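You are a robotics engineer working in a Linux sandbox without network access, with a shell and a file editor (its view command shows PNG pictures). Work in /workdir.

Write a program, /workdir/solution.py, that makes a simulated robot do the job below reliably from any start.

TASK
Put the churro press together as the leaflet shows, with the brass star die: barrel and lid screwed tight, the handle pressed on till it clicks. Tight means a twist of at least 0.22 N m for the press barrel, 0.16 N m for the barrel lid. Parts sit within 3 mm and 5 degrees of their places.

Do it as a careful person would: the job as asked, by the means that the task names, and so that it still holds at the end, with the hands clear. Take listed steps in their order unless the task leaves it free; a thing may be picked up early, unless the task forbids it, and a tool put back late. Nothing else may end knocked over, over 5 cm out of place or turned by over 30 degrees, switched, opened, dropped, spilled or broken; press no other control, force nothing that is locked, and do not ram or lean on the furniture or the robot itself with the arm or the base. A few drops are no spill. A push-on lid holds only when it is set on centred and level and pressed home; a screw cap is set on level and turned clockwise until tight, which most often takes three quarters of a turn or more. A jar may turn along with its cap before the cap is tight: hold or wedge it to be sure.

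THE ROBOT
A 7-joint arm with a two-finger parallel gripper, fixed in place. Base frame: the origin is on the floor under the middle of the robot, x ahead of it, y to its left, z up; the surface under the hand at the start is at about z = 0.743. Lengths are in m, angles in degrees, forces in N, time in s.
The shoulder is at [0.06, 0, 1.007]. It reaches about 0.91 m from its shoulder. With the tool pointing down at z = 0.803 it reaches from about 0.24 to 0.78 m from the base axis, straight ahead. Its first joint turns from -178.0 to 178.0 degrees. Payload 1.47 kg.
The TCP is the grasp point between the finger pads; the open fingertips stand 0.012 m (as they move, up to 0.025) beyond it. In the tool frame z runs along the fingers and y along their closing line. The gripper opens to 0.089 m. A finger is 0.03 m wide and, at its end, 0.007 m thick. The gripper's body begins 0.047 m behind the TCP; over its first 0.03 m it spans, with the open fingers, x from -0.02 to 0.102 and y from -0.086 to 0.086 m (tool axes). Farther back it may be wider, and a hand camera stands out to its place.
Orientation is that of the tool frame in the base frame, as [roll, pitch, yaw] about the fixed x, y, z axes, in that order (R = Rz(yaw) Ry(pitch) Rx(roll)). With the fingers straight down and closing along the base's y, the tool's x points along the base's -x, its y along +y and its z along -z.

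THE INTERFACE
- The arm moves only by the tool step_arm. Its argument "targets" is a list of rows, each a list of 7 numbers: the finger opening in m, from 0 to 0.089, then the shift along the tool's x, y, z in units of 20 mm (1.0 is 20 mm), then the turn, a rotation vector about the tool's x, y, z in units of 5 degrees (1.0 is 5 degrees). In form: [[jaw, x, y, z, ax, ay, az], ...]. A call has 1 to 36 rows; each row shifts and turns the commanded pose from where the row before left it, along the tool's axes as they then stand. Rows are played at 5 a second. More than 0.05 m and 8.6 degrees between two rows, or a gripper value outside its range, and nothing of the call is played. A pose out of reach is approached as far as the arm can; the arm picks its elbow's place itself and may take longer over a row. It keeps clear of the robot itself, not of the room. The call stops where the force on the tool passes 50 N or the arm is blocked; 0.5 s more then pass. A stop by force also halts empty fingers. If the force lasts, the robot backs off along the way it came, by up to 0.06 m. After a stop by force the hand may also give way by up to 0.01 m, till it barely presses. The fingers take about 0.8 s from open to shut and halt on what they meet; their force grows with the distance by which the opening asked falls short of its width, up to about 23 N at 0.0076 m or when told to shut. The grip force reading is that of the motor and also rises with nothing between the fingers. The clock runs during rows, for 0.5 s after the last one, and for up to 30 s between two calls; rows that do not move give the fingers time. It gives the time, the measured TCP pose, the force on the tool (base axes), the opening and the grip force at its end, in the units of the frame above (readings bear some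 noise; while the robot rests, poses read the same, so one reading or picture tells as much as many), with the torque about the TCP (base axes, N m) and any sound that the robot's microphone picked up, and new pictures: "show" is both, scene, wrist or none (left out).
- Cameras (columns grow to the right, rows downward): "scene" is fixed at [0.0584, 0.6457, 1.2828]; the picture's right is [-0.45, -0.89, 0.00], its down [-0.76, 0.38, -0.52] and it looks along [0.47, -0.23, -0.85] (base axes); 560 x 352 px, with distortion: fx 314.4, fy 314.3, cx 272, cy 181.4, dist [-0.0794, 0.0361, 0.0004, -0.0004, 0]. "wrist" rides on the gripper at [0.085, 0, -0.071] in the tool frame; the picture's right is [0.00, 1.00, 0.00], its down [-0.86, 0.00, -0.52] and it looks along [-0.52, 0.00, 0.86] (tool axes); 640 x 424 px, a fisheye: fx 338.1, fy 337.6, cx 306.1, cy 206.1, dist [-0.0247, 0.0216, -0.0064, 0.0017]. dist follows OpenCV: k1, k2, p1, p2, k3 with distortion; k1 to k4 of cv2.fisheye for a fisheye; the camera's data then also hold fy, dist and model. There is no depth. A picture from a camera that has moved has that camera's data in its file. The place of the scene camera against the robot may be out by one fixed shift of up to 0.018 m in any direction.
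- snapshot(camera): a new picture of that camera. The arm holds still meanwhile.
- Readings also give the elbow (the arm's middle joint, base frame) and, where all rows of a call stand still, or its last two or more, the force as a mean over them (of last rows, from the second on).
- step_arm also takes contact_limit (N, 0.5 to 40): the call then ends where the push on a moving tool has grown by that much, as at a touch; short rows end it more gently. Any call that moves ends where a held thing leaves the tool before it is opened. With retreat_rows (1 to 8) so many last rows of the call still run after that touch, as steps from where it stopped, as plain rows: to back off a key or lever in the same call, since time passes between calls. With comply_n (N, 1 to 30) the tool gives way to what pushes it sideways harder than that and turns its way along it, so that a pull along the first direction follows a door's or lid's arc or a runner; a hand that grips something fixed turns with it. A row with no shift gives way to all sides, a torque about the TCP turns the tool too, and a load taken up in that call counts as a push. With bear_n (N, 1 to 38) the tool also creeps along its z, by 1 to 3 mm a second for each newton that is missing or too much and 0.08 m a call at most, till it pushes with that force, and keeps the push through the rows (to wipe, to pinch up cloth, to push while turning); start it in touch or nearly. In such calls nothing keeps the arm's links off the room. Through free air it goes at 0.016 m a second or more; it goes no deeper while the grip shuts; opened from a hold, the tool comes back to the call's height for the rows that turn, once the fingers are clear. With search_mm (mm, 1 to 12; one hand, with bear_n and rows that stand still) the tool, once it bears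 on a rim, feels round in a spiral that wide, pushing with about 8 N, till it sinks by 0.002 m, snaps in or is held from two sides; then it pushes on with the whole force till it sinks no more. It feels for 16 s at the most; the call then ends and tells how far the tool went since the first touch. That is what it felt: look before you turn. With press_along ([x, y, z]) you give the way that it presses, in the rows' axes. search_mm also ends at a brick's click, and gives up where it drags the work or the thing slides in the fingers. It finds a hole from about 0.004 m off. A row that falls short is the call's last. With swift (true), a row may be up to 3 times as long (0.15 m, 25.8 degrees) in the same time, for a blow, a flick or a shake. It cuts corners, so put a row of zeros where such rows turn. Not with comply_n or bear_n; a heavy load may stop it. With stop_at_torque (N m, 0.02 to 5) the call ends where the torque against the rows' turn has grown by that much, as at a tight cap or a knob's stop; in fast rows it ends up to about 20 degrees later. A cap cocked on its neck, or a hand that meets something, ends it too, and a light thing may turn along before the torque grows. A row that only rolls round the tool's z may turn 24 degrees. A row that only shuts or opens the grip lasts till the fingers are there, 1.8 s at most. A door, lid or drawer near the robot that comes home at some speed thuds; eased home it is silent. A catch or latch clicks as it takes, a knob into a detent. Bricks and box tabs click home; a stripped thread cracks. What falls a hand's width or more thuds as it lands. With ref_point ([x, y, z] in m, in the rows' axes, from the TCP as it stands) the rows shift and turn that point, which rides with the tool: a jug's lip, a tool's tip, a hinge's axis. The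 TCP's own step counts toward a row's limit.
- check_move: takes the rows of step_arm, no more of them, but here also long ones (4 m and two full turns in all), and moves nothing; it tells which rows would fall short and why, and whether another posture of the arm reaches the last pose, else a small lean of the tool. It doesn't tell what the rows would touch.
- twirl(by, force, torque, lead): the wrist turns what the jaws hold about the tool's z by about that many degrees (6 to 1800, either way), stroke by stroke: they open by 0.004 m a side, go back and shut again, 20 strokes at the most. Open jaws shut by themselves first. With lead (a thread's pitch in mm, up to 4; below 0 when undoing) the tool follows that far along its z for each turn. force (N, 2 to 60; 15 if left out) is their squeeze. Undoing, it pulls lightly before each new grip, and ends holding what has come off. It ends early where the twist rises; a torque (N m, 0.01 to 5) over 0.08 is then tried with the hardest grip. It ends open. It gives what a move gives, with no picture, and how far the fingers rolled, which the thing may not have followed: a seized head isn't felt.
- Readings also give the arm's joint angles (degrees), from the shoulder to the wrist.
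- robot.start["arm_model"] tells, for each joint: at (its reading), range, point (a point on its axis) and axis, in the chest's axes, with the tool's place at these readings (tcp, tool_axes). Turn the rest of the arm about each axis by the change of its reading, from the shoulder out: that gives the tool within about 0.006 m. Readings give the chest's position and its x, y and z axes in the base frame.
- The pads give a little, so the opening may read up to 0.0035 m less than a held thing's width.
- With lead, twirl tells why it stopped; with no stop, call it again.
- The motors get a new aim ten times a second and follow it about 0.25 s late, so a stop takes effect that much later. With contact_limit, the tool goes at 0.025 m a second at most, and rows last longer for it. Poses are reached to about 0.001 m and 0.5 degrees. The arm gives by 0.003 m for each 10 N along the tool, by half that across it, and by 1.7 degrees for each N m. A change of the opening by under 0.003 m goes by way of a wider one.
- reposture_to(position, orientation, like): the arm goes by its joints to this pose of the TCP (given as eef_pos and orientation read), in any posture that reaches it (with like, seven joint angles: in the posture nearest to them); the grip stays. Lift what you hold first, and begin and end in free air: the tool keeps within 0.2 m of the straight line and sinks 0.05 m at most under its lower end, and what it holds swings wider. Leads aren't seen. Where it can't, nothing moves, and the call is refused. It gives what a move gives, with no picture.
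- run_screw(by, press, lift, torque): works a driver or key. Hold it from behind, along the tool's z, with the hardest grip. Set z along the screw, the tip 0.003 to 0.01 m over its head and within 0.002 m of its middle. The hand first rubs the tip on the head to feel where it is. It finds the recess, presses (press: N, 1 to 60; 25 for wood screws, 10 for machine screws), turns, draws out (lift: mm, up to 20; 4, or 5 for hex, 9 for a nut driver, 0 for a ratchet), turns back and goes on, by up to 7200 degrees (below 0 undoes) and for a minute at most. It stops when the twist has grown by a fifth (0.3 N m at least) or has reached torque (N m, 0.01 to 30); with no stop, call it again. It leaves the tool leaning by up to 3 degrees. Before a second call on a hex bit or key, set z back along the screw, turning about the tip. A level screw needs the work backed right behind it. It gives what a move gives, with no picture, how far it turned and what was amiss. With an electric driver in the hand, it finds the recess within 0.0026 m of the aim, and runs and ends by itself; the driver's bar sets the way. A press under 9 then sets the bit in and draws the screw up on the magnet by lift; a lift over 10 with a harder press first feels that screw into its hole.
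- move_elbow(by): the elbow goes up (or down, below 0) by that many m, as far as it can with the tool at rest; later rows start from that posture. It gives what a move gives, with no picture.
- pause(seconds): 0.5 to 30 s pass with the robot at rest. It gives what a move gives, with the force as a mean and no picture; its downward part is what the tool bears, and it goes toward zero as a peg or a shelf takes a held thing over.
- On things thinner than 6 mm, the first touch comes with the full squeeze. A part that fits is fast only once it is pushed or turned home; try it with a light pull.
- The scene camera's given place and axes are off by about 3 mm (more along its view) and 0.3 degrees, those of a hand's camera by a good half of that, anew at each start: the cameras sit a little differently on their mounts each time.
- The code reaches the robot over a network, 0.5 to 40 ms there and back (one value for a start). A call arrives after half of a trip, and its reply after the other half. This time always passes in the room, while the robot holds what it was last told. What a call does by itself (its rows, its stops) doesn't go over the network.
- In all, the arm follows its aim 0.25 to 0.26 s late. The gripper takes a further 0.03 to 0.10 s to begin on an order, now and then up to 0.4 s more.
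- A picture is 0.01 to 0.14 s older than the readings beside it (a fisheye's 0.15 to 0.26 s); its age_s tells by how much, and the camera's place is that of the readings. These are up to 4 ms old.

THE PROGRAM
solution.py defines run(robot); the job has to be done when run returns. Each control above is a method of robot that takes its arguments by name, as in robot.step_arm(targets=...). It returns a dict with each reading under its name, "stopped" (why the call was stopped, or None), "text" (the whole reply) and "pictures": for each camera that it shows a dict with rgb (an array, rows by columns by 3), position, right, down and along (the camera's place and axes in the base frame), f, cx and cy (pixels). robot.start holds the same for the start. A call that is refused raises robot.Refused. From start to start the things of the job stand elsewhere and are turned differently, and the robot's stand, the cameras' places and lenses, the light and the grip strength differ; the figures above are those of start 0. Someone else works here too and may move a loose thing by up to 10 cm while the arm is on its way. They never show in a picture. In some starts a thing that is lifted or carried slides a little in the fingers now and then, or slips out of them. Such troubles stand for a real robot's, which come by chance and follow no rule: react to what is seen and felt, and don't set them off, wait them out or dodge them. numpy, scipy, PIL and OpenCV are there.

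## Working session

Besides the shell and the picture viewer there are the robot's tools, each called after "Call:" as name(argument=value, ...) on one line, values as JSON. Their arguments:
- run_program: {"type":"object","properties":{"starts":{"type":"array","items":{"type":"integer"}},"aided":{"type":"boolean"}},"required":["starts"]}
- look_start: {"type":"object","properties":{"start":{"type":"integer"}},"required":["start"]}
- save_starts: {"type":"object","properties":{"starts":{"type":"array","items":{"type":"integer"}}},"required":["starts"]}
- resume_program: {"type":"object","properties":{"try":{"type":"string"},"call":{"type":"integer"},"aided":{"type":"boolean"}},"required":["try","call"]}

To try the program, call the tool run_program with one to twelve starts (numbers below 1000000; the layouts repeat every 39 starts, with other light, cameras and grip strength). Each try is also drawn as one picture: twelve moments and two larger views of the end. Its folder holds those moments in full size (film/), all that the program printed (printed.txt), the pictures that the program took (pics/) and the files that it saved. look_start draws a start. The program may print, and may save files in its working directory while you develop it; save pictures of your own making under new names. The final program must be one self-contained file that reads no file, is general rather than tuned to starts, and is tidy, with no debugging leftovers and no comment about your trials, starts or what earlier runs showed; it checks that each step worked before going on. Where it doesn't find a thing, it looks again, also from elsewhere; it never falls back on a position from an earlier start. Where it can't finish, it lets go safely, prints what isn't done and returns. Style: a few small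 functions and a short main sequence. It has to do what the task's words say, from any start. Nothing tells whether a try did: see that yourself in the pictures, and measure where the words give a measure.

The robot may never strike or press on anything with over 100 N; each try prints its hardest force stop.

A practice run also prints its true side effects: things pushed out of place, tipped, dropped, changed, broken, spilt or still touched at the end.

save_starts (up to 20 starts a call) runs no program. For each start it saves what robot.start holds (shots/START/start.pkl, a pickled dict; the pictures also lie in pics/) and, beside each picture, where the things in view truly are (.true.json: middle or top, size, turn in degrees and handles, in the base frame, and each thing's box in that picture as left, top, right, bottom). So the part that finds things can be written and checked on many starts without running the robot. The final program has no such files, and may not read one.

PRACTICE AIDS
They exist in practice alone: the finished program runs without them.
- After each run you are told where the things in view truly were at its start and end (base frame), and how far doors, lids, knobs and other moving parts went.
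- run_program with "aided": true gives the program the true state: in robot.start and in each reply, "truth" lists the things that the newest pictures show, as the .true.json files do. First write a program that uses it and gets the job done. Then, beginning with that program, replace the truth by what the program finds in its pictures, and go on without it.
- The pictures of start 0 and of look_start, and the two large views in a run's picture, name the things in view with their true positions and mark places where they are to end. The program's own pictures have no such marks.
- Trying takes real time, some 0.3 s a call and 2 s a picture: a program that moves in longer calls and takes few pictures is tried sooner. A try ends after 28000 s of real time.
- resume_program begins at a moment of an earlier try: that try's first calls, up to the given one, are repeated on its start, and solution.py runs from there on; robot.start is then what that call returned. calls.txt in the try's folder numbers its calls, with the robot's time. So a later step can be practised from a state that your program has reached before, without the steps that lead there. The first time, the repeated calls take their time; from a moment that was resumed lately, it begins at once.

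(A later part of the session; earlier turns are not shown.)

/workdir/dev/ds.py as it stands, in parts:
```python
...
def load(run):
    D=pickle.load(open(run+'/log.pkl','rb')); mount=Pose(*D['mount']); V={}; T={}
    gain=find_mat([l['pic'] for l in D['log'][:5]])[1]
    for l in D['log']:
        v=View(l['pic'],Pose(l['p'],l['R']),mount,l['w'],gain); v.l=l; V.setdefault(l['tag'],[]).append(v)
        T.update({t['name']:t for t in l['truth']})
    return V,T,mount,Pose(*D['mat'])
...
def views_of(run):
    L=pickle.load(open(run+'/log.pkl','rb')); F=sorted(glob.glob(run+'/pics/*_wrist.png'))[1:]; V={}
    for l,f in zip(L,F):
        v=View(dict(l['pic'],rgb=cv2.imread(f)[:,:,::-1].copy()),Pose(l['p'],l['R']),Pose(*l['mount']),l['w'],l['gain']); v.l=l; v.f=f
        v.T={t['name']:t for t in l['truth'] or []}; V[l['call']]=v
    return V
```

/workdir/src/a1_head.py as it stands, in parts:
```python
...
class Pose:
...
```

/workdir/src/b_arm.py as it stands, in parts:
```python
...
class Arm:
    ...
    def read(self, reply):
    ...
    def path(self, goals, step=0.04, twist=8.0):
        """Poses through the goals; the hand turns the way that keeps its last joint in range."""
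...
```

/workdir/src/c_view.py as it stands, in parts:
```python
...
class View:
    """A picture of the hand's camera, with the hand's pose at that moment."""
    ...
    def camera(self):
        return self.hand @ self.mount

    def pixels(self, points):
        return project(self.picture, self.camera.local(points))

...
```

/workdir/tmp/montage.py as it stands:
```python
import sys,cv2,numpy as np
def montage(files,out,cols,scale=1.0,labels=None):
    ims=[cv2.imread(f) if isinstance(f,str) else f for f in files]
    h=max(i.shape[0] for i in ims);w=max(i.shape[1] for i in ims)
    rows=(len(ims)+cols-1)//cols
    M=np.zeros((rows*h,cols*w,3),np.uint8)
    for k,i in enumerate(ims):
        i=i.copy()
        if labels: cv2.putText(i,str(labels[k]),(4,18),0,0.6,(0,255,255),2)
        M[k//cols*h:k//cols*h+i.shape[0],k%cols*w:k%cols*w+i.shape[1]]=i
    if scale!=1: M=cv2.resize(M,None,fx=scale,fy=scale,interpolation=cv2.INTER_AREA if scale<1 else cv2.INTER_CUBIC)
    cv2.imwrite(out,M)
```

Call:
run_program(starts=[30,69,108,13,4,43], aided=true)

```text
start 30: the program ran to its end; ended at 909 s after 690 calls; force stops 0; side effects: ch plunger is still touched; picture: runs/023_start30/film.png
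truly, at the start (base frame, m): churro press stand middle [0.599, 0.185, 0.776], turned -90.0 degrees; barrel seal middle [0.462, -0.023, 0.745], turned -98.0 degrees; star die middle [0.331, 0.396, 0.756], turned 123.0 degrees; press plunger middle [0.543, 0.374, 0.809], turned -57.0 degrees; drip dish middle [0.342, 0.034, 0.751], turned -90.0 degrees; press barrel middle [0.639, 0.353, 0.798], turned -170.0 degrees; barrel lid middle [0.595, -0.048, 0.754], turned -140.0 degrees; wooden handle middle [0.437, 0.165, 0.753], turned -93.0 degrees; round die middle [0.439, 0.31, 0.763], turned -90.0 degrees; scourer pack middle [0.409, 0.525, 0.757], turned 3.0 degrees; descaler tub middle [0.524, 0.528, 0.76], turned -84.0 degrees; tablet pack middle [0.404, 0.615, 0.758], turned -2.0 degrees
truly, at the end (base frame, m): churro press stand middle [0.598, 0.185, 0.776], turned -91.0 degrees; barrel seal middle [0.624, 0.184, 0.799], turned -99.0 degrees; press plunger middle [0.497, 0.043, 0.788], turned -3.0 degrees; drip dish middle [0.342, 0.034, 0.751], turned -90.0 degrees; press barrel middle [0.623, 0.185, 0.856], turned 178.0 degrees; barrel lid middle [0.595, -0.048, 0.754], turned -140.0 degrees; wooden handle middle [0.437, 0.165, 0.753], turned -93.0 degrees; round die middle [0.439, 0.31, 0.763], turned -90.0 degrees; churro press leaflet middle [0.847, 0.259, 0.873], turned -84.0 degrees
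truly, parts that move: brown carton right wall turns from 90 (shut) to 0 (open) degrees: 2 at the start, 2 to 2 on the way, 2 at the end; brown carton back bottom flap turns from 90 (shut) to 0 (open) degrees: 0 at the start, 0 to 0 on the way, 0 at the end; brown carton right bottom flap turns from 90 (shut) to 0 (open) degrees: -0 at the start, -0 to -0 on the way, -0 at the end; brown carton right top flap turns from 90 (shut) to 0 (open) degrees: -0 at the start, -0 to -0 on the way, -0 at the end
left to do: ['plunger', 'lid', 'handle', 'drip dish']

start 69: the program ran to its end; ended at 1211 s after 831 calls; force stops 0; side effects: none; picture: runs/023_start69/film.png
truly, at the start (base frame, m): churro press stand middle [0.599, 0.185, 0.776], turned -90.0 degrees; barrel seal middle [0.462, -0.023, 0.745], turned -98.0 degrees; star die middle [0.331, 0.396, 0.756], turned 123.0 degrees; press plunger middle [0.543, 0.374, 0.809], turned -57.0 degrees; drip dish middle [0.342, 0.034, 0.751], turned -90.0 degrees; press barrel middle [0.639, 0.353, 0.798], turned -170.0 degrees; barrel lid middle [0.595, -0.048, 0.754], turned -140.0 degrees; wooden handle middle [0.437, 0.165, 0.753], turned -93.0 degrees; round die middle [0.439, 0.31, 0.763], turned -90.0 degrees
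truly, at the end (base frame, m): churro press stand middle [0.599, 0.185, 0.776], turned -91.0 degrees; barrel seal middle [0.623, 0.184, 0.799], turned -100.0 degrees; drip dish middle [0.624, 0.185, 0.763], turned 147.0 degrees; press barrel middle [0.624, 0.185, 0.856], turned 176.0 degrees; barrel lid middle [0.624, 0.185, 0.915], turned -141.0 degrees; wooden handle middle [0.624, 0.185, 0.948], turned -91.0 degrees; churro press leaflet middle [0.847, 0.259, 0.873], turned -84.0 degrees; round die middle [0.439, 0.31, 0.763], turned -90.0 degrees
truly, parts that move: brown carton right bottom flap turns from 90 (shut) to 0 (open) degrees: -0 at the start, -0 to -0 on the way, -0 at the end; brown carton back bottom flap turns from 90 (shut) to 0 (open) degrees: 0 at the start, 0 to 0 on the way, 0 at the end; brown carton right wall turns from 90 (shut) to 0 (open) degrees: 2 at the start, 2 to 2 on the way, 2 at the end; brown carton right top flap turns from 90 (shut) to 0 (open) degrees: -0 at the start, -0 to -0 on the way, -0 at the end
left to do: []

start 108: the program ran to its end; ended at 2450 s after 1506 calls; force stops 0; side effects: none; picture: runs/023_start108/film.png
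truly, at the start (base frame, m): churro press stand middle [0.599, 0.185, 0.776], turned -90.0 degrees; barrel seal middle [0.462, -0.023, 0.745], turned -98.0 degrees; star die middle [0.332, 0.396, 0.756], turned 123.0 degrees; press plunger middle [0.543, 0.374, 0.809], turned -57.0 degrees; drip dish middle [0.342, 0.034, 0.751], turned -90.0 degrees; press barrel middle [0.639, 0.353, 0.798], turned -170.0 degrees; barrel lid middle [0.595, -0.048, 0.754], turned -140.0 degrees; wooden handle middle [0.437, 0.165, 0.753], turned -93.0 degrees; short divider middle [0.619, -0.311, 0.77], turned 0.0 degrees; short divider middle [0.619, -0.347, 0.77], turned 0.0 degrees; short divider middle [0.619, -0.383, 0.77], turned 0.0 degrees
truly, at the end (base frame, m): churro press stand middle [0.598, 0.185, 0.776], turned -91.0 degrees; barrel seal middle [0.623, 0.184, 0.799], turned -100.0 degrees; press plunger middle [0.623, 0.184, 0.883], turned -59.0 degrees; drip dish middle [0.538, 0.009, 0.772], turned -59.0 degrees; press barrel middle [0.623, 0.184, 0.856], turned 176.0 degrees; barrel lid middle [0.623, 0.184, 0.915], turned -138.0 degrees; wooden handle middle [0.623, 0.184, 0.948], turned -91.0 degrees; round die middle [0.439, 0.31, 0.763], turned -90.0 degrees
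truly, parts that move: brown carton right bottom flap turns from 90 (shut) to 0 (open) degrees: -0 at the start, -0 to -0 on the way, -0 at the end; brown carton back bottom flap turns from 90 (shut) to 0 (open) degrees: 0 at the start, 0 to 0 on the way, 0 at the end; brown carton right wall turns from 90 (shut) to 0 (open) degrees: 2 at the start, 2 to 2 on the way, 2 at the end; brown carton back wall turns from 90 (shut) to 0 (open) degrees: 178 at the start, 178 to 178 on the way, 178 at the end; brown carton right top flap turns from 90 (shut) to 0 (open) degrees: -0 at the start, -0 to -0 on the way, -0 at the end
left to do: ['drip dish']

start 13: the program ran to its end; ended at 2008 s after 1220 calls; force stops 1, the hardest at 50 N; side effects: none; picture: runs/023_start13/film.png
truly, at the start (base frame, m): churro press stand middle [0.405, 0.593, 0.776], turned -45.0 degrees; barrel seal middle [0.386, 0.368, 0.753], turned -49.0 degrees; star die middle [0.207, 0.816, 0.756], turned 52.0 degrees; press plunger middle [0.081, 0.576, 0.809], turned -85.0 degrees; drip dish middle [0.449, 0.321, 0.751], turned -43.0 degrees; press barrel middle [0.265, 0.684, 0.798], turned -11.0 degrees; barrel lid middle [0.296, 0.521, 0.754], turned 101.0 degrees; wooden handle middle [0.5, 0.514, 0.753], turned 82.0 degrees; scourer pack middle [0.024, 0.696, 0.757], turned 48.0 degrees; tablet pack middle [-0.043, 0.756, 0.758], turned 43.0 degrees; round die middle [0.197, 0.565, 0.763], turned -45.0 degrees; descaler tub middle [0.103, 0.779, 0.76], turned -39.0 degrees; test strip pack middle [0.042, 0.841, 0.752], turned 46.0 degrees
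truly, at the end (base frame, m): churro press stand middle [0.398, 0.556, 0.776], turned -63.0 degrees; barrel seal middle [0.421, 0.568, 0.799], turned -46.0 degrees; star die middle [0.421, 0.567, 0.801], turned 55.0 degrees; press plunger middle [0.473, 0.407, 0.758], turned -154.0 degrees; drip dish middle [0.449, 0.321, 0.751], turned -43.0 degrees; press barrel middle [0.289, 0.424, 0.771], turned -130.0 degrees; barrel lid middle [0.287, 0.534, 0.754], turned 87.0 degrees; wooden handle middle [0.501, 0.513, 0.753], turned 81.0 degrees; scourer pack middle [0.024, 0.696, 0.757], turned 48.0 degrees; tablet pack middle [-0.043, 0.756, 0.758], turned 43.0 degrees; descaler tub middle [0.103, 0.779, 0.76], turned -39.0 degrees; round die middle [0.197, 0.565, 0.763], turned -45.0 degrees; test strip pack middle [0.042, 0.841, 0.752], turned 46.0 degrees; brown carton right bottom flap middle [-0.146, 0.873, 0.744], turned to -0.0 degrees (shut 90.0, open 0.0)
truly, parts that move: brown carton right wall turns from 90 (shut) to 0 (open) degrees: 2 at the start, 2 to 2 on the way, 2 at the end; brown carton right bottom flap turns from 90 (shut) to 0 (open) degrees: -0 at the start, -0 to -0 on the way, -0 at the end; brown carton right top flap turns from 90 (shut) to 0 (open) degrees: -0 at the start, -0 to -0 on the way, -0 at the end; brown carton back top flap turns from 90 (shut) to 0 (open) degrees: 0 at the start, 0 to 0 on the way, 0 at the end; brown carton back bottom flap turns from 90 (shut) to 0 (open) degrees: 0 at the start, 0 to 0 on the way, 0 at the end
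left to do: ['barrel', 'plunger', 'lid', 'handle', 'drip dish']

start 4: the program ran to its end; ended at 2502 s after 1449 calls; force stops 0; side effects: none; picture: runs/023_start4/film.png
truly, at the start (base frame, m): churro press stand middle [0.382, 0.43, 0.776], turned 139.0 degrees; barrel seal middle [0.518, 0.303, 0.745], turned -22.0 degrees; star die middle [0.154, 0.436, 0.757], turned -161.0 degrees; press plunger middle [0.256, 0.728, 0.806], turned -46.0 degrees; drip dish middle [0.576, 0.393, 0.751], turned -18.0 degrees; press barrel middle [0.109, 0.528, 0.797], turned -71.0 degrees; barrel lid middle [0.443, 0.576, 0.754], turned -90.0 degrees; wooden handle middle [0.429, 0.189, 0.753], turned 105.0 degrees; round die middle [0.268, 0.494, 0.763], turned -45.0 degrees; scourer pack middle [0.095, 0.625, 0.757], turned 48.0 degrees
truly, at the end (base frame, m): churro press stand middle [0.381, 0.43, 0.776], turned 138.0 degrees; barrel seal middle [0.364, 0.411, 0.799], turned -19.0 degrees; drip dish middle [0.572, 0.364, 0.772], turned -160.0 degrees; press barrel middle [0.364, 0.411, 0.856], turned -76.0 degrees; barrel lid middle [0.364, 0.411, 0.915], turned -84.0 degrees; wooden handle middle [0.365, 0.411, 0.948], turned 148.0 degrees
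truly, parts that move: brown carton right bottom flap turns from 90 (shut) to 0 (open) degrees: -0 at the start, -0 to -0 on the way, -0 at the end; brown carton right wall turns from 90 (shut) to 0 (open) degrees: 2 at the start, 2 to 2 on the way, 2 at the end; brown carton back bottom flap turns from 90 (shut) to 0 (open) degrees: 0 at the start, 0 to 0 on the way, 0 at the end; brown carton right top flap turns from 90 (shut) to 0 (open) degrees: -0 at the start, -0 to -0 on the way, -0 at the end
left to do: ['drip dish']

start 43: the program ran to its end; ended at 858 s after 649 calls; force stops 0; side effects: ch lid is still touched; picture: runs/023_start43/film.png
truly, at the start (base frame, m): churro press stand middle [0.382, 0.43, 0.776], turned 139.0 degrees; barrel seal middle [0.518, 0.303, 0.745], turned -22.0 degrees; star die middle [0.154, 0.436, 0.757], turned -161.0 degrees; press plunger middle [0.256, 0.728, 0.806], turned -46.0 degrees; drip dish middle [0.576, 0.393, 0.751], turned -18.0 degrees; press barrel middle [0.109, 0.528, 0.797], turned -71.0 degrees; barrel lid middle [0.443, 0.576, 0.754], turned -90.0 degrees; wooden handle middle [0.429, 0.189, 0.753], turned 105.0 degrees; round die middle [0.268, 0.494, 0.763], turned -45.0 degrees; scourer pack middle [0.095, 0.625, 0.757], turned 48.0 degrees
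truly, at the end (base frame, m): churro press stand middle [0.382, 0.43, 0.776], turned 139.0 degrees; barrel seal middle [0.365, 0.41, 0.799], turned -20.0 degrees; press plunger middle [0.365, 0.411, 0.883], turned -42.0 degrees; drip dish middle [0.576, 0.393, 0.751], turned -18.0 degrees; press barrel middle [0.365, 0.411, 0.856], turned -75.0 degrees; barrel lid middle [0.367, 0.612, 0.785], turned -29.0 degrees; wooden handle middle [0.289, 0.603, 0.791], turned -32.0 degrees; round die middle [0.268, 0.494, 0.763], turned -45.0 degrees; descaler tub middle [0.174, 0.709, 0.76], turned -39.0 degrees; churro press leaflet middle [0.612, 0.727, 0.873], turned -40.0 degrees; scourer pack middle [0.095, 0.625, 0.757], turned 48.0 degrees; test strip pack middle [0.112, 0.77, 0.752], turned 46.0 degrees; tablet pack middle [0.028, 0.685, 0.758], turned 43.0 degrees
truly, parts that move: brown carton right bottom flap turns from 90 (shut) to 0 (open) degrees: -0 at the start, -0 to -0 on the way, -0 at the end; brown carton back bottom flap turns from 90 (shut) to 0 (open) degrees: 0 at the start, 0 to 0 on the way, 0 at the end; brown carton right wall turns from 90 (shut) to 0 (open) degrees: 2 at the start, 2 to 2 on the way, 2 at the end; brown carton back wall turns from 90 (shut) to 0 (open) degrees: 178 at the start, 178 to 178 on the way, 178 at the end; brown carton right top flap turns from 90 (shut) to 0 (open) degrees: -0 at the start, -0 to -0 on the way, -0 at the end
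left to do: ['lid', 'handle', 'drip dish']
```

```bash
cd /workdir; cat > tmp/br.sh <<'E'
#!/bin/bash
# br.sh RUN [from] [lines] [extra-exclude]: the notes without routine lines; repeats folded
awk -v from="${2:-0}" '($1+0>=from || $1=="check:") && NF' /workdir/runs/$1/notes.txt | grep -v -E "^[0-9]+ [0-9]+s (stand|press|reached|twist|inspect|held|lowered|calibrated|shift None|${4:-zzz})" | grep -v -E "found .*err\(-?[0-2]\.[0-9] -?[0-2]\.[0-9] -?[0-2]\.[0-9]\) T t[0-9] " | sed -E 's/^([0-9]+) [0-9]+s/\1/' | cut -c1-165 | awk '{k=$0; sub(/^[0-9]+ /,"",k)} k!=p{print} {p=k}' | head -${3:-40}
E
chmod +x tmp/br.sh; tmp/br.sh 023_start30 0 75
```

```text
16 found seal 0.7653 [0.4666 -0.0202 0.7433 t0.6 y-0.0] err(4.7 2.8 0.3) T t0 y-98.0
16 found star die 0.5321 [0.3344 0.3978 0.7407 t0.7 y0.0] err(3.3 2.0 0.7) T t0 y123.0
16 found lid 0.5954 [0.5990 -0.0440 0.7428 t0.9 y0.0] err(4.1 3.9 0.3) T t0 y-140.0
16 found handle 0.5783 [0.4402 0.1679 0.7424 t1.8 y87.6] err(3.6 2.9 -0.1) T t0 y-93.0
16 found drip dish 0.4663 [0.3473 0.0371 0.7408 t4.1 y-0.0] err(4.8 2.9 -1.8) T t5 y-90.0
31 SABOTAGE star die 90
46 located star die 0.5977 [0.3313 0.3963 0.7393 t0.0 y0.0] err(0.3 0.3 -0.7) T t0 y123.0
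46 plan star die 1000 0
46 rescue star die 14.2 30
51 located star die 0.4835 [0.3312 0.3962 0.7397 t0.0 y-0.0] err(0.2 0.2 -0.3) T t0 y123.0
68 located star die 0.6047 [0.3311 0.3959 0.7396 t0.0 y0.0] err(0.1 -0.1 -0.4) T t0 y123.0
68 plan star die 1000 0
68 rescue star die 21.4 30
73 located star die 0.5471 [0.3311 0.3960 0.7401 t0.0 y0.0] err(0.1 -0.0 0.1) T t0 y123.0
95 located star die 0.665 [0.3323 0.3978 0.7391 t0.0 y0.0] err(0.3 -0.2 -0.9) T t0 y123.0
95 plan star die 1000 0
95 rescue star die 21.2 23
100 located star die 0.5653 [0.3323 0.3976 0.7395 t0.0 y0.0] err(0.3 -0.4 -0.5) T t0 y123.0
121 located star die 0.6317 [0.3321 0.3972 0.7397 t0.0 y0.0] err(0.1 0.2 -0.3) T t0 y123.0
121 plan star die 1000 0
121 rescue star die 21.4 30
126 located star die 0.46 [0.3322 0.3973 0.7401 t0.0 y0.0] err(0.2 0.3 0.1) T t0 y123.0
130 TROUBLE sab the star die could not be picked up
148 SABOTAGE star die 180
163 located star die 0.6774 [0.3320 0.3983 0.7396 t0.0 y0.0] err(-0.0 0.3 -0.4) T t0 y122.0
163 plan star die 1000 0
163 rescue star die inf None
168 located star die 0 [0.3320 0.3983 0.7397 t0.0 y0.0] err(-0.0 0.3 -0.3) T t0 y122.0
168 TROUBLE sab the star die is not where it was
186 SABOTAGE plunger 90
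201 located plunger 0.6738 [0.5434 0.3739 0.7429 t0.0 y0.0] err(0.4 -0.1 -0.1) T t0 y-57.0
201 plan plunger 1000 0
201 rescue plunger 7.4 38
206 located plunger 0.5312 [0.5434 0.3739 0.7430 t0.0 y0.0] err(0.4 -0.1 -0.0) T t0 y-57.0
217 gripped 0.01 0.0098 [45.0, 55.0, 10.0, 63.0, -40.0, 87.0, -47.0]
218 rest plunger 4.564 [0.5443 0.0976 0.7670 t90.0 y-39.8] err(-41.0 -327.1 -42.0) T t0 y-57.0
225 ELBOW [-94.6, 50.1, 81.4, 151.7, 63.5, 1.4, -139.4]
229 reposture [-156.3, 48.8, 138.7, 146.0, 21.2, 49.3, -74.3] [-4.3, -22.4, 0.1, 108.8, -0.2, 93.6, 0.0]
232 truth press plunger [0.543, 0.374, 0.809] -> [0.5, 0.045, 0.759] tilt 98
244 found plunger 0.4187 [0.5436 0.0960 0.7724 t96.8 y47.5] err(1.7 0.6 5.6) T t98 y-7.0
244 SABOTAGE done
259 located seal 0.5526 [0.4623 -0.0234 0.7427 t0.0 y-0.0] err(0.3 -0.4 -0.3) T t0 y-98.0
259 plan seal 2.5 0
264 located seal 0.5626 [0.4623 -0.0233 0.7428 t0.0 y-0.0] err(0.3 -0.3 -0.2) T t0 y-98.0
282 gripped 0.059 0.0587 [-1.0, 11.0, -2.0, 143.0, 1.0, 26.0, 116.0]
304 truth barrel seal [0.624, 0.185, 0.842] -> [0.624, 0.185, 0.799] tilt 0
325 located star die 0.592 [0.3320 0.3982 0.7397 t0.0 y0.0] err(0.0 0.2 -0.3) T t0 y122.0
325 plan star die 0.2 0
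330 located star die 0.614 [0.3320 0.3981 0.7397 t0.0 y0.0] err(0.0 0.1 -0.3) T t0 y122.0
346 gripped 0.046 0.0456 [37.0, 20.0, 18.0, 126.0, -11.0, 36.0, 74.0]
362 searched star die 0.002601 (0.2 0.6 0.5) row 3: it sank and bears again, or is held from two sides
369 truth star die [0.624, 0.186, 0.855] -> [0.623, 0.185, 0.801] tilt 0
389 TROUBLE the plunger is not where it was
407 found plunger 0.4198 [0.5415 0.0936 0.7713 t97.9 y47.8] err(1.3 0.7 4.2) T t99 y-2.0
422 located barrel 0.3968 [0.6387 0.3529 0.7432 t0.0 y-0.0] err(-0.3 -0.1 0.2) T t0 y-170.0
422 plan barrel 0 0
427 located barrel 0.4927 [0.6387 0.3530 0.7429 t0.0 y-0.0] err(-0.3 -0.0 -0.1) T t0 y-170.0
438 gripped 0.056 0.0551 [20.0, 51.0, 19.0, 63.0, -17.0, 68.0, -51.0]
460 truth press barrel [0.624, 0.185, 0.902] -> [0.624, 0.185, 0.862] tilt 0
480 gripped 0.056 0.0559 [1.0, 28.0, 21.0, 91.0, -10.0, 63.0, -76.0]
481 twirled barrel the twist at the wrist rose to the torque asked for [18.0, 27.0, -0.0, 92.0, 1.0, 62.0, 52.0] 0.9042 0.0705
556 truth press barrel [0.624, 0.185, 0.862] -> [0.623, 0.185, 0.856] tilt 0
577 located plunger 0.4622 [0.5395 0.0919 0.7699 t100.2 y48.2] err(-0.9 -0.3 0.2) T t99 y-2.0
577 plan plunger 29.8 38
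582 located plunger 0.5673 [0.5396 0.0919 0.7699 t100.2 y48.2] err(-0.8 -0.3 0.3) T t99 y-2.0
603 located plunger 0.4513 [0.5404 0.0918 0.7705 t99.8 y48.2] err(-0.4 -0.2 1.3) T t99 y-2.0
603 plan plunger 26.7 53
608 located plunger 0.5265 [0.5401 0.0916 0.7703 t99.8 y48.2] err(-0.7 -0.5 1.2) T t99 y-2.0
622 located plunger 0.5339 [0.5402 0.0918 0.7701 t99.8 y48.2] err(-0.6 -0.2 0.9) T t99 y-2.0
622 plan plunger 34 68
622 rescue plunger 11.3 68
627 located plunger 0.3371 [0.5400 0.0916 0.7700 t99.9 y48.2] err(-0.8 -0.3 0.7) T t99 y-2.0
643 gripped 0.01 0.0096 [-1.0, 12.0, 3.0, 143.0, 85.0, 22.0, 53.0]
644 TROUBLE the plunger has to be stood up first
644 rest plunger 2.76 [0.5025 0.0050 0.7410 t0.0 y30.0] err(4.5 -38.0 49.0) T t99 y-2.0
```

```bash
cd /workdir; tmp/br.sh 023_start30 644 12; grep reached runs/023_start30/notes.txt | cut -c1-60 | tr '\n' ';'; echo; echo ==43; tmp/br.sh 023_start43 0 200 'located|gripped' | grep -v "^16 found" | head -50
```

```text
644 TROUBLE the plunger has to be stood up first
644 rest plunger 2.76 [0.5025 0.0050 0.7410 t0.0 y30.0] err(4.5 -38.0 49.0) T t99 y-2.0
645 TROUBLE row 8 steps farther than a row can; nothing moved
645 rest plunger 2.76 [0.5025 0.0050 0.7410 t0.0 y30.0] err(4.5 -38.0 49.0) T t99 y-2.0
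646 TROUBLE row 8 steps farther than a row can; nothing moved
646 rest plunger 2.76 [0.5025 0.0050 0.7410 t0.0 y30.0] err(4.5 -38.0 49.0) T t99 y-2.0
647 TROUBLE row 8 steps farther than a row can; nothing moved
647 rest plunger 2.76 [0.5025 0.0050 0.7410 t0.0 y30.0] err(4.5 -38.0 49.0) T t99 y-2.0
648 TROUBLE row 8 steps farther than a row can; nothing moved
648 rest plunger 2.76 [0.5025 0.0050 0.7410 t0.0 y30.0] err(4.5 -38.0 49.0) T t99 y-2.0
649 TROUBLE row 8 steps farther than a row can; nothing moved
649 rest plunger 2.76 [0.5025 0.0050 0.7410 t0.0 y30.0] err(4.5 -38.0 49.0) T t99 y-2.0
56 95s reached (-0.9 -0.1 26.3);82 130s reached (-0.0 -0.9 25.2);109 174s reached (-0.2 0.2 23.6);128 203s reached (1.4 -0.0 25.6);216 337s reached (-0.4 0.3 0.3);281 432s reached (-0.3 -0.9 -0.1);345 504s reached (0.3 0.4 -0.4);437 616s reached (0.2 0.2 -0.1);479 665s reached (-0.3 -0.0 0.1);591 829s reached (0.2 1.0 9.9);610 858s reached (-0.0 -0.1 5.3);642 901s reached (0.3 -0.0 -0.3);
==43
32 SABOTAGE handle 90
47 plan handle 1006 0
47 rescue handle 11.9 23
69 rest handle 6.389 [0.2816 0.6078 0.7905 t90.0 y150.0] err(-138.3 413.6 37.5) T t4 y105.0
81 truth wooden handle [0.429, 0.189, 0.753] -> [0.289, 0.603, 0.791] tilt 90
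93 found star die 0.3847 [0.1646 0.4458 0.7519 t66.4 y-135.0] err(0.3 -0.6 1.3) T t66 y-161.0
93 found handle 0.2779 [0.2832 0.5959 0.7901 t89.9 y143.0] err(-1.1 2.3 -0.9) T t90 y-32.0
93 SABOTAGE lid 90
108 plan lid 1000 0
108 rescue lid 6.1 23
125 rest lid 3.12 [0.3512 0.6255 0.7713 t90.0 y-130.0] err(-83.0 42.1 17.3) T t0 y-90.0
138 truth barrel lid [0.443, 0.576, 0.754] -> [0.362, 0.62, 0.772] tilt 90
150 found star die 0.387 [0.1644 0.4459 0.7516 t66.4 y-135.0] err(0.0 -0.4 1.0) T t66 y-161.0
150 found lid 0.2244 [0.3530 0.6276 0.7711 t90.7 y-130.8] err(-0.2 0.2 -1.0) T t90 y50.0
150 found handle 0.28 [0.2975 0.6001 0.7905 t89.9 y74.6] err(-1.2 1.0 -0.5) T t90 y-32.0
150 SABOTAGE lid 180
165 plan lid 1005 23
165 rescue lid 20.4 90
190 rest lid 12.2 [0.3569 0.6206 0.7773 t150.0 y-165.9] err(-0.7 -3.2 -4.7) T t90 y50.0
203 truth barrel lid [0.362, 0.62, 0.772] -> [0.366, 0.612, 0.754] tilt 180
215 found star die 0.3846 [0.1643 0.4462 0.7516 t65.9 y-135.0] err(0.1 -0.3 1.2) T t66 y-161.0
215 found lid 0.5344 [0.3642 0.6141 0.7667 t168.2 y-169.4] err(-0.0 0.6 1.4) T t180 y-29.0
215 found handle 0.2733 [0.2974 0.6004 0.7900 t89.7 y94.5] err(-1.4 1.2 -0.9) T t90 y-32.0
215 SABOTAGE done
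230 plan seal 2.5 0
274 truth barrel seal [0.366, 0.411, 0.841] -> [0.365, 0.411, 0.799] tilt 0
294 plan star die 18.3 38
330 searched star die 0.008005 (-0.9 -0.4 -0.2) row 3: it sank and bears again, or is held from two sides
337 truth star die [0.365, 0.411, 0.854] -> [0.366, 0.412, 0.801] tilt 0
357 plan barrel 0.1 0
399 truth press barrel [0.366, 0.412, 0.903] -> [0.365, 0.411, 0.862] tilt 0
426 twirled barrel the twist at the wrist rose to the torque asked for [38.0, 12.0, 17.0, 113.0, -4.0, 56.0, 77.0] 0.9046 0.0701
502 truth press barrel [0.365, 0.411, 0.862] -> [0.365, 0.411, 0.856] tilt 0
522 plan plunger 2.4 15
562 truth press plunger [0.365, 0.412, 1.007] -> [0.365, 0.411, 0.883] tilt 0
577 plan lid inf None
577 rescue lid 38.5 142
601 TROUBLE the lid has to be stood up first
601 rest lid 29.94 [0.5290 0.3171 0.7717 t90.0 y-170.0] err(165.0 -306.2 17.7) T t180 y-29.0
602 TROUBLE row 9 steps farther than a row can; nothing moved
602 rest lid 29.94 [0.5290 0.3171 0.7717 t90.0 y-170.0] err(165.0 -306.2 17.7) T t180 y-29.0
603 TROUBLE row 9 steps farther than a row can; nothing moved
603 rest lid 29.94 [0.5290 0.3171 0.7717 t90.0 y-170.0] err(165.0 -306.2 17.7) T t180 y-29.0
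604 TROUBLE row 9 steps farther than a row can; nothing moved
604 rest lid 29.94 [0.5290 0.3171 0.7717 t90.0 y-170.0] err(165.0 -306.2 17.7) T t180 y-29.0
605 TROUBLE row 9 steps farther than a row can; nothing moved
605 rest lid 29.94 [0.5290 0.3171 0.7717 t90.0 y-170.0] err(165.0 -306.2 17.7) T t180 y-29.0
606 TROUBLE row 9 steps farther than a row can; nothing moved
606 rest lid 29.94 [0.5290 0.3171 0.7717 t90.0 y-170.0] err(165.0 -306.2 17.7) T t180 y-29.0
607 TROUBLE row 9 steps farther than a row can; nothing moved
```

View /workdir/runs/023_start30/film.png

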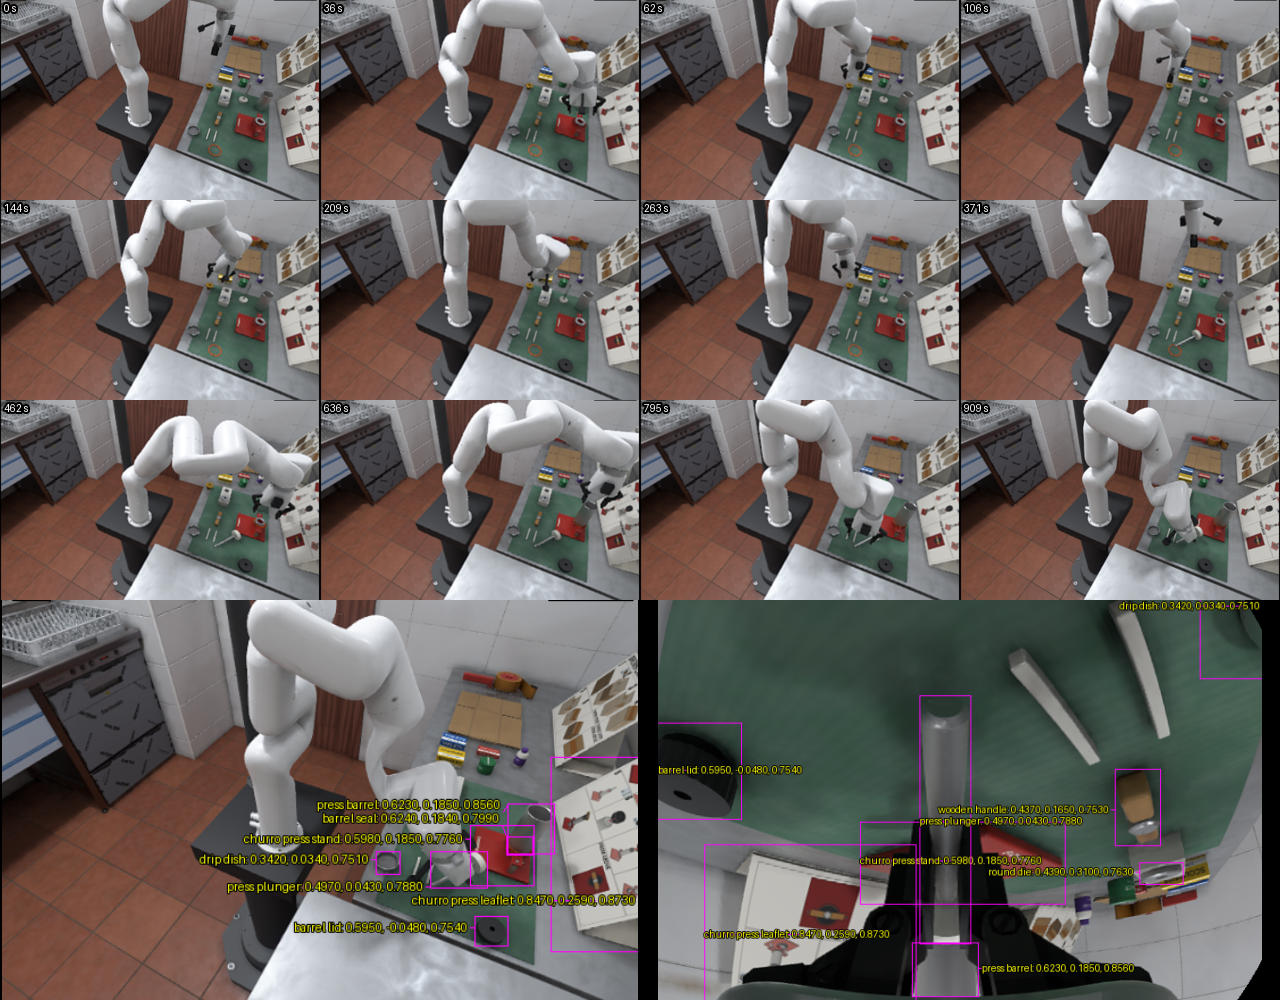

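```bash
cd /workdir; echo ==13; tmp/br.sh 023_start13 17 62 'gripped|plan|twirled'| cut -c1-130
```

```text
==13
31 SABOTAGE barrel 90
46 located barrel 0.4594 [0.2649 0.6840 0.7422 t0.0 y45.0] err(-0.1 0.0 -0.8) T t0 y-11.0
46 rescue barrel 6.6 30
51 located barrel 0.374 [0.2650 0.6841 0.7420 t0.0 y45.0] err(-0.0 0.1 -1.0) T t0 y-11.0
63 rest barrel 4.199 [0.2442 0.4573 0.7706 t90.0 y-130.3] err(21.1 -262.3 -27.4) T t0 y-11.0
75 truth press barrel [0.265, 0.684, 0.798] -> [0.289, 0.424, 0.771] tilt 90
87 found barrel 0.3643 [0.2466 0.4588 0.7716 t89.8 y-130.0] err(-0.2 -0.4 0.8) T t90 y-130.0
87 SABOTAGE plunger 90
102 located plunger 0.5959 [0.0814 0.5764 0.7425 t0.0 y45.0] err(0.4 0.4 -0.5) T t0 y-85.0
102 rescue plunger 7.4 37
108 located plunger 0.4383 [0.0814 0.5765 0.7428 t0.0 y45.0] err(0.4 0.5 -0.2) T t0 y-85.0
120 rest plunger 5.528 [0.4475 0.4690 0.7666 t90.0 y20.0] err(389.0 -169.0 -42.4) T t0 y-85.0
133 truth press plunger [0.081, 0.576, 0.809] -> [0.473, 0.407, 0.758] tilt 99
145 found barrel 0.3666 [0.2464 0.4590 0.7723 t89.8 y-129.9] err(-0.4 -0.2 1.5) T t90 y-130.0
145 found plunger 0.4843 [0.4508 0.4702 0.7717 t97.9 y56.8] err(0.0 1.7 4.6) T t99 y-154.0
145 SABOTAGE lid 90
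160 located lid 0.5847 [0.2961 0.5210 0.7424 t0.0 y45.0] err(0.1 0.0 -0.1) T t0 y101.0
160 rescue lid 5.8 23
166 located lid 0.5379 [0.2963 0.5211 0.7428 t0.0 y45.0] err(0.3 0.1 0.3) T t0 y101.0
172 rest lid 4.848 [0.5506 0.4752 0.7717 t90.0 y20.2] err(258.6 -56.6 17.7) T t0 y101.0
173 TROUBLE row 12 steps farther than a row can; nothing moved
173 rest lid 2.348 [0.2152 0.6623 0.7420 t0.0 y120.0] err(-80.8 141.3 -0.5) T t0 y101.0
185 truth barrel lid [0.296, 0.521, 0.754] -> [0.287, 0.534, 0.754] tilt 0
197 found barrel 0.3825 [0.1042 0.6585 0.7802 t98.2 y137.7] err(-146.6 195.7 1.4) T t90 y-130.0
197 found plunger 0.4995 [0.4511 0.4704 0.7713 t97.8 y56.4] err(0.2 1.8 4.3) T t99 y-154.0
197 shift [0.4143 0.5661 0.7430 t0.0 y-64.7] err(-8.3 -44.6) y-45.0
222 truth churro press stand [0.405, 0.593, 0.776] -> [0.398, 0.556, 0.776] tilt 0
243 located seal 0.5777 [0.3859 0.3683 0.7509 t0.0 y45.0] err(-0.1 0.3 -0.1) T t0 y-49.0
248 located seal 0.5267 [0.3857 0.3682 0.7510 t0.0 y45.0] err(-0.3 0.2 0.0) T t0 y-49.0
276 truth barrel seal [0.421, 0.567, 0.842] -> [0.421, 0.568, 0.799] tilt 0
297 located star die 0.6718 [0.2065 0.8164 0.7397 t0.0 y45.0] err(-0.5 0.4 -0.3) T t0 y52.0
303 located star die 0.6215 [0.2066 0.8163 0.7397 t0.0 y45.0] err(-0.4 0.3 -0.3) T t0 y52.0
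322 searched star die 0.006844 (-0.8 -0.2 -0.2) row 3: it sank and bears again, or is held from two sides
329 truth star die [0.422, 0.568, 0.856] -> [0.421, 0.567, 0.801] tilt 0
349 located barrel 0.3207 [0.1038 0.6596 0.7638 t90.0 y-129.5] err(-146.3 196.8 -7.2) T t90 y-130.0
354 located barrel 0.2607 [0.1097 0.6537 0.7636 t89.8 y-111.7] err(-140.3 190.8 -7.2) T t90 y-130.0
367 STOP row 1: the force on the tool passed its limit at 50 N (the readings are from after the stop) [0.174, 0.588, 0.774]
370 TROUBLE the barrel did not come up with the hand
389 found barrel 0.3418 [0.1121 0.6500 0.7734 t92.7 y137.0] err(-138.1 187.0 -0.1) T t90 y-130.0
389 found plunger 0.4443 [0.4513 0.4697 0.7701 t97.6 y55.8] err(0.5 1.2 3.3) T t99 y-154.0
404 located barrel 0.3002 [0.1094 0.6482 0.7680 t90.0 y-122.9] err(-140.6 185.3 -2.9) T t90 y-130.0
410 located barrel 0.006037 [0.1094 0.6482 0.7680 t90.0 y-140.3] err(-140.7 185.4 -3.0) T t90 y-130.0
410 TROUBLE the barrel is not where it was
429 found barrel 0.3537 [0.1450 0.5039 0.7838 t92.4 y-134.9] err(-105.3 118.8 10.5) T t90 y-130.0
429 found plunger 0.5052 [0.4513 0.4703 0.7708 t97.5 y55.0] err(0.3 1.7 4.2) T t99 y-154.0
444 located barrel 0.3997 [0.1459 0.5079 0.7937 t104.8 y-135.8] err(-105.5 121.5 8.6) T t90 y-130.0
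444 rescue barrel 13.9 68
450 located barrel 0.07008 [0.1461 0.5080 0.7944 t104.8 y-135.8] err(-105.3 121.6 9.4) T t90 y-130.0
450 TROUBLE the barrel is not where it was
468 found barrel 0.3159 [0.0603 0.7262 0.7751 t85.0 y-132.1] err(-264.1 260.3 9.0) T t90 y-130.0
468 found plunger 0.4965 [0.4510 0.4705 0.7710 t97.8 y56.4] err(0.2 2.0 4.1) T t99 y-154.0
483 located barrel 0.2372 [0.0625 0.7221 0.7786 t91.8 y49.9] err(-264.1 258.1 5.9) T t90 y-130.0
488 located barrel 0.0303 [0.0617 0.7226 0.7774 t92.0 y49.6] err(-264.9 258.6 4.6) T t90 y-130.0
488 TROUBLE the barrel is not where it was
506 found barrel 0.4167 [0.0459 0.7309 0.7520 t85.9 y-132.3] err(-277.9 264.6 -15.1) T t90 y-130.0
506 found plunger 0.454 [0.4513 0.4703 0.7702 t97.6 y55.5] err(0.4 1.7 3.5) T t99 y-154.0
521 located barrel 0.378 [0.0479 0.7262 0.7582 t90.0 y152.6] err(-277.8 261.3 -12.8) T t90 y-130.0
526 located barrel 0.01478 [0.0479 0.7262 0.7582 t90.0 y159.9] err(-277.8 261.3 -12.7) T t90 y-130.0
526 TROUBLE the barrel is not where it was
544 found barrel 0.4087 [0.0494 0.7294 0.7550 t87.4 y-133.8] err(-275.5 263.8 -13.5) T t90 y-130.0
544 found plunger 0.502 [0.4515 0.4700 0.7705 t97.8 y56.3] err(0.6 1.5 3.6) T t99 y-154.0
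559 located barrel 0.3809 [0.0482 0.7264 0.7580 t89.9 y-178.6] err(-277.6 261.5 -12.9) T t90 y-130.0
```

```bash
cd /workdir; echo ==69; tmp/br.sh 023_start69 17 200 'gripped|twirled|located' | grep -E "lid|barrel |push|TROUBLE|SAB" | head -30| cut -c1-130; echo ==108;  tmp/br.sh 023_start108 17 300 'gripped|twirled' | grep -E "dish|handle|TROUBLE|SAB" | head -48| cut -c1-130
```

```text
==69
33 SABOTAGE lid 90
48 plan lid 1000 0
48 rescue lid 5.8 23
72 rest lid 2.716 [0.5376 -0.0266 0.7713 t90.0 y0.3] err(-57.5 32.9 17.3) T t0 y-140.0
73 TROUBLE row 8 steps farther than a row can; nothing moved
73 rest lid 1.585 [0.5375 -0.0150 0.7420 t0.0 y30.0] err(-57.5 33.0 -0.5) T t0 y-140.0
81 truth barrel lid [0.595, -0.048, 0.754] -> [0.568, -0.034, 0.754] tilt 0
142 truth barrel seal [0.624, 0.185, 0.841] -> [0.623, 0.185, 0.799] tilt 0
226 plan barrel 0 0
271 truth press barrel [0.623, 0.185, 0.903] -> [0.624, 0.185, 0.862] tilt 0
358 truth press barrel [0.624, 0.185, 0.862] -> [0.624, 0.185, 0.856] tilt 0
396 TROUBLE a move fell short: row 12: the held thing left the tool
476 plan lid 0 0
495 TROUBLE a move fell short: row 12: the held thing left the tool
523 plan lid 0 0
568 truth barrel lid [0.623, 0.185, 0.992] -> [0.624, 0.185, 0.921] tilt 0
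613 truth barrel lid [0.624, 0.185, 0.921] -> [0.624, 0.185, 0.915] tilt 0
728 push 6.6 44 (0.0 -0.1 -0.0)
739 pushed -0.01745 (0.2 0.3 0.7) None [99.5, 63.0, -64.7, 127.8, 127.6, 17.6, -148.8]
753 push 6.6 44 (0.7 -19.6 -0.5)
775 pushed 0.002136 (-0.4 -0.9 -0.4) None [47.0, 28.5, -27.5, 120.3, -141.9, 8.2, 76.4]
784 TROUBLE a move fell short: None
789 TROUBLE a move fell short: None
==108
32 SABOTAGE drip dish 90
47 located drip dish 0.5271 [0.3432 0.0337 0.7427 t4.5 y-0.1] err(0.6 -0.2 0.2) T t5 y-90.0
47 plan drip dish 1000 0
47 rescue drip dish 8.7 30
52 located drip dish 0.4131 [0.3434 0.0339 0.7428 t4.8 y-0.2] err(0.6 -0.1 0.3) T t5 y-90.0
64 rest drip dish 3.861 [0.5448 0.0118 0.7716 t90.0 y120.0] err(195.5 -26.5 20.6) T t5 y-90.0
76 truth drip dish [0.342, 0.034, 0.751] -> [0.538, 0.009, 0.772] tilt 90
88 found drip dish 0.3341 [0.4395 0.3115 0.7539 t9.1 y-0.1] err(-98.4 303.8 -9.7) T t90 y-59.0
88 SABOTAGE drip dish 180
103 located drip dish 0.2015 [0.4382 0.3038 0.7567 t12.8 y0.0] err(-100.3 296.6 -7.0) T t90 y-59.0
103 TROUBLE sab the drip dish is not where it was
122 found drip dish 0.3207 [0.4385 0.3086 0.7575 t14.4 y0.2] err(-99.7 301.7 -6.2) T t90 y-59.0
122 SABOTAGE handle 90
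137 located handle 0.4793 [0.4372 0.1652 0.7430 t0.0 y87.4] err(0.2 0.2 0.5) T t0 y-93.0
137 plan handle 1000 0
137 rescue handle 9.3 23
142 located handle 0.4197 [0.4373 0.1658 0.7431 t0.0 y87.4] err(0.3 0.8 0.6) T t0 y-93.0
161 rest handle 3.89 [0.4175 0.1778 0.7905 t90.0 y-90.0] err(-19.5 2.3 37.5) T t0 y-93.0
173 truth wooden handle [0.437, 0.165, 0.753] -> [0.418, 0.166, 0.791] tilt 90
185 found handle 0.2528 [0.4171 0.1764 0.7915 t90.0 y-2.4] err(-0.4 -0.0 0.5) T t90 y-90.0
185 found drip dish 0.3577 [0.4398 0.3115 0.7541 t8.9 y-0.1] err(-98.2 303.8 -9.5) T t90 y-59.0
185 SABOTAGE handle 180
201 located handle 0.142 [0.4162 0.1777 0.7927 t90.0 y1.1] err(-1.4 1.2 1.7) T t90 y-90.0
201 TROUBLE sab the handle is not where it was
219 found handle 0.2587 [0.4171 0.1763 0.7915 t90.2 y84.9] err(-0.5 -0.2 0.5) T t90 y-90.0
219 found drip dish 0.3277 [0.4383 0.3117 0.7527 t5.5 y0.0] err(-99.7 303.5 -10.8) T t90 y-59.0
219 SABOTAGE done
300 TROUBLE the star die is not where it was
318 found handle 0.2477 [0.4166 0.1576 0.7912 t90.4 y-114.9] err(-0.7 2.0 0.1) T t90 y-90.0
318 found drip dish 0.4651 [0.3533 0.1353 0.7706 t81.8 y-179.8] err(-193.1 126.3 -0.2) T t90 y-59.0
768 located handle 0.1733 [0.4172 0.1578 0.7915 t89.4 y90.4] err(-0.6 2.3 0.6) T t90 y-90.0
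768 plan handle 7.7 53
773 located handle 0.3892 [0.4174 0.1576 0.7916 t89.5 y76.9] err(-0.6 2.1 0.7) T t90 y-90.0
792 TROUBLE row 18 steps farther than a row can; nothing moved
792 rest handle 27.19 [0.4290 0.2223 0.7905 t90.0 y150.0] err(1.9 61.6 -0.5) T t90 y-90.0
804 truth wooden handle [0.418, 0.166, 0.791] -> [0.423, 0.227, 0.791] tilt 90
816 found handle 0.264 [0.4137 0.2328 0.7914 t90.1 y83.1] err(-0.6 -0.1 0.4) T t90 y-30.0
816 found drip dish 0.6006 [0.3554 0.1357 0.7692 t76.9 y-179.9] err(-190.9 126.7 -0.9) T t90 y-59.0
826 located handle 0.2932 [0.4137 0.2328 0.7907 t90.1 y-131.2] err(-0.3 0.3 -0.3) T t90 y-30.0
826 plan handle 7.6 53
831 located handle 0.2385 [0.4138 0.2325 0.7903 t90.5 y-175.9] err(-0.2 0.1 -0.8) T t90 y-30.0
865 truth wooden handle [0.623, 0.184, 0.99] -> [0.623, 0.184, 0.948] tilt 0
882 located drip dish 0.3601 [0.3655 0.1361 0.7703 t90.4 y-2.3] err(-181.0 127.1 -1.7) T t90 y-59.0
882 plan drip dish 19.2 45
888 located drip dish 0.02629 [0.3655 0.1370 0.7674 t90.3 y-3.6] err(-181.0 128.0 -4.6) T t90 y-59.0
888 TROUBLE the drip dish is not where it was
906 found drip dish 0.4819 [0.3554 0.1285 0.7669 t75.2 y-179.6] err(-190.8 119.4 -3.0) T t90 y-59.0
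916 located drip dish 0.01478 [0.3540 0.1196 0.7516 t63.0 y-178.4] err(-191.6 110.6 -16.5) T t90 y-59.0
```

```bash
cd /workdir; cat > tmp/v4.py <<'E'
exec(open('dev/ds.py').read())
def crop(v,c,half=0.065,n=260):
    c=np.array(c); u=v.pixels(c[None])[0]; h=half/np.linalg.norm(v.camera.p-c)*338; z=n/2/h
    M=np.array([[z,0,(h-u[0])*z],[0,z,(h-u[1])*z]])
    return cv2.warpAffine(v.picture['rgb'][:,:,::-1].copy(),M,(n,n),flags=cv2.INTER_CUBIC)
rows=[]
for run,end,c,h in [('023_start13',87,(0.289,0.424,0.771),.09),('023_start108',318,(0.538,0.009,0.772),.06),('023_start108',318,(0.36,0.135,0.76),.07),('023_start43',150,(0.362,0.62,0.772),.06),('023_start108',318,(0.418,0.166,0.79),.06)]:
    V=views_of('runs/'+run); rows.append(np.hstack([crop(V[k],c,h) for k in V if end-13<=k<=end]))
cv2.imwrite('tmp/o.png',np.vstack(rows))
E
python tmp/v4.py
```

```text
bash:  4893 Killed                     python tmp/v4.py
```

View /workdir/tmp/o.png

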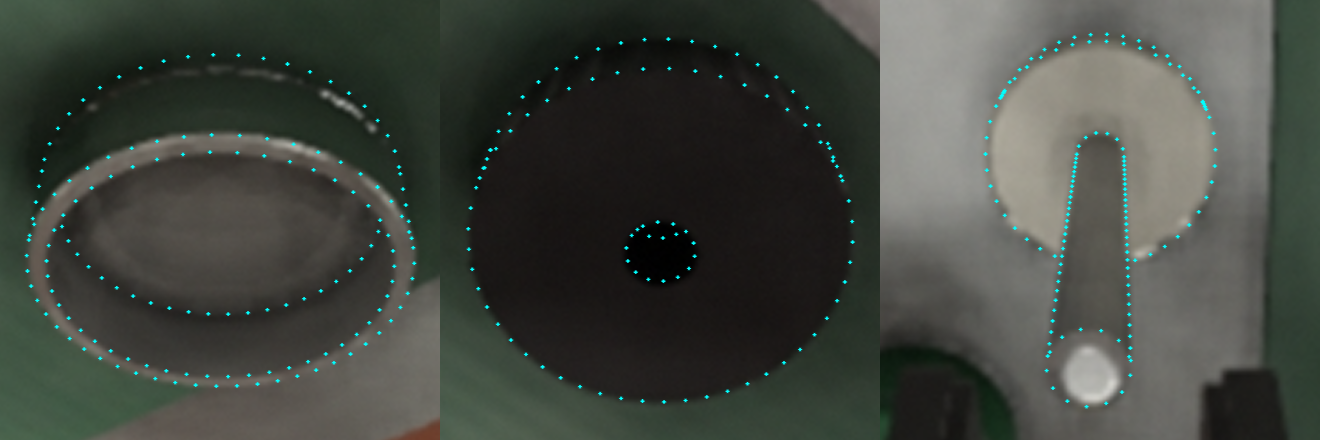

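```bash
cd /workdir; cat >> dev/ds.py <<'E'
def views_of(run,lo=0,hi=1e9):
    run=run if '/' in run else '/workdir/runs/'+run
    L=pickle.load(open(run+'/log.pkl','rb')); F=sorted(glob.glob(run+'/pics/*_wrist.png'),key=lambda f:int(os.path.basename(f).split('_')[0]))[1:]; V={}; mount=None; T={}
    for l,f in zip(L,F):
        T=dict(T,**{t['name']:t for t in l['truth'] or []})
        if lo<=l['call']<=hi:
            v=View(dict(l['pic'],rgb=cv2.imread(f)[:,:,::-1].copy()),Pose(l['p'],l['R']),Pose(*l['mount']),l['w'],l['gain']); v.l=l; v.f=f
            v.T=T; V[l['call']]=v
    return V
def crop(v,c,half=0.065,n=260):
    c=np.array(c); u=v.pixels(c[None])[0]; h=half/np.linalg.norm(v.camera.p-c)*338; z=n/2/h
    M=np.array([[z,0,(h-u[0])*z],[0,z,(h-u[1])*z]])
    return cv2.warpAffine(v.picture['rgb'][:,:,::-1].copy(),M,(n,n),flags=cv2.INTER_CUBIC)
E
cat > tmp/v4.py <<'E'
exec(open('dev/ds.py').read())
rows=[]
for run,end,c,h in [('023_start13',87,(0.289,0.424,0.771),.09),('023_start108',318,(0.538,0.009,0.772),.06),('023_start108',318,(0.36,0.135,0.76),.07),('023_start43',150,(0.362,0.62,0.772),.06),('023_start108',318,(0.418,0.166,0.79),.06)]:
    V=views_of(run,end-13,end); rows.append(np.hstack([crop(v,c,h,240) for v in V.values()]))
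cv2.imwrite('tmp/o.png',np.vstack(rows))
E
python tmp/v4.py
```

```text
(no output)
```

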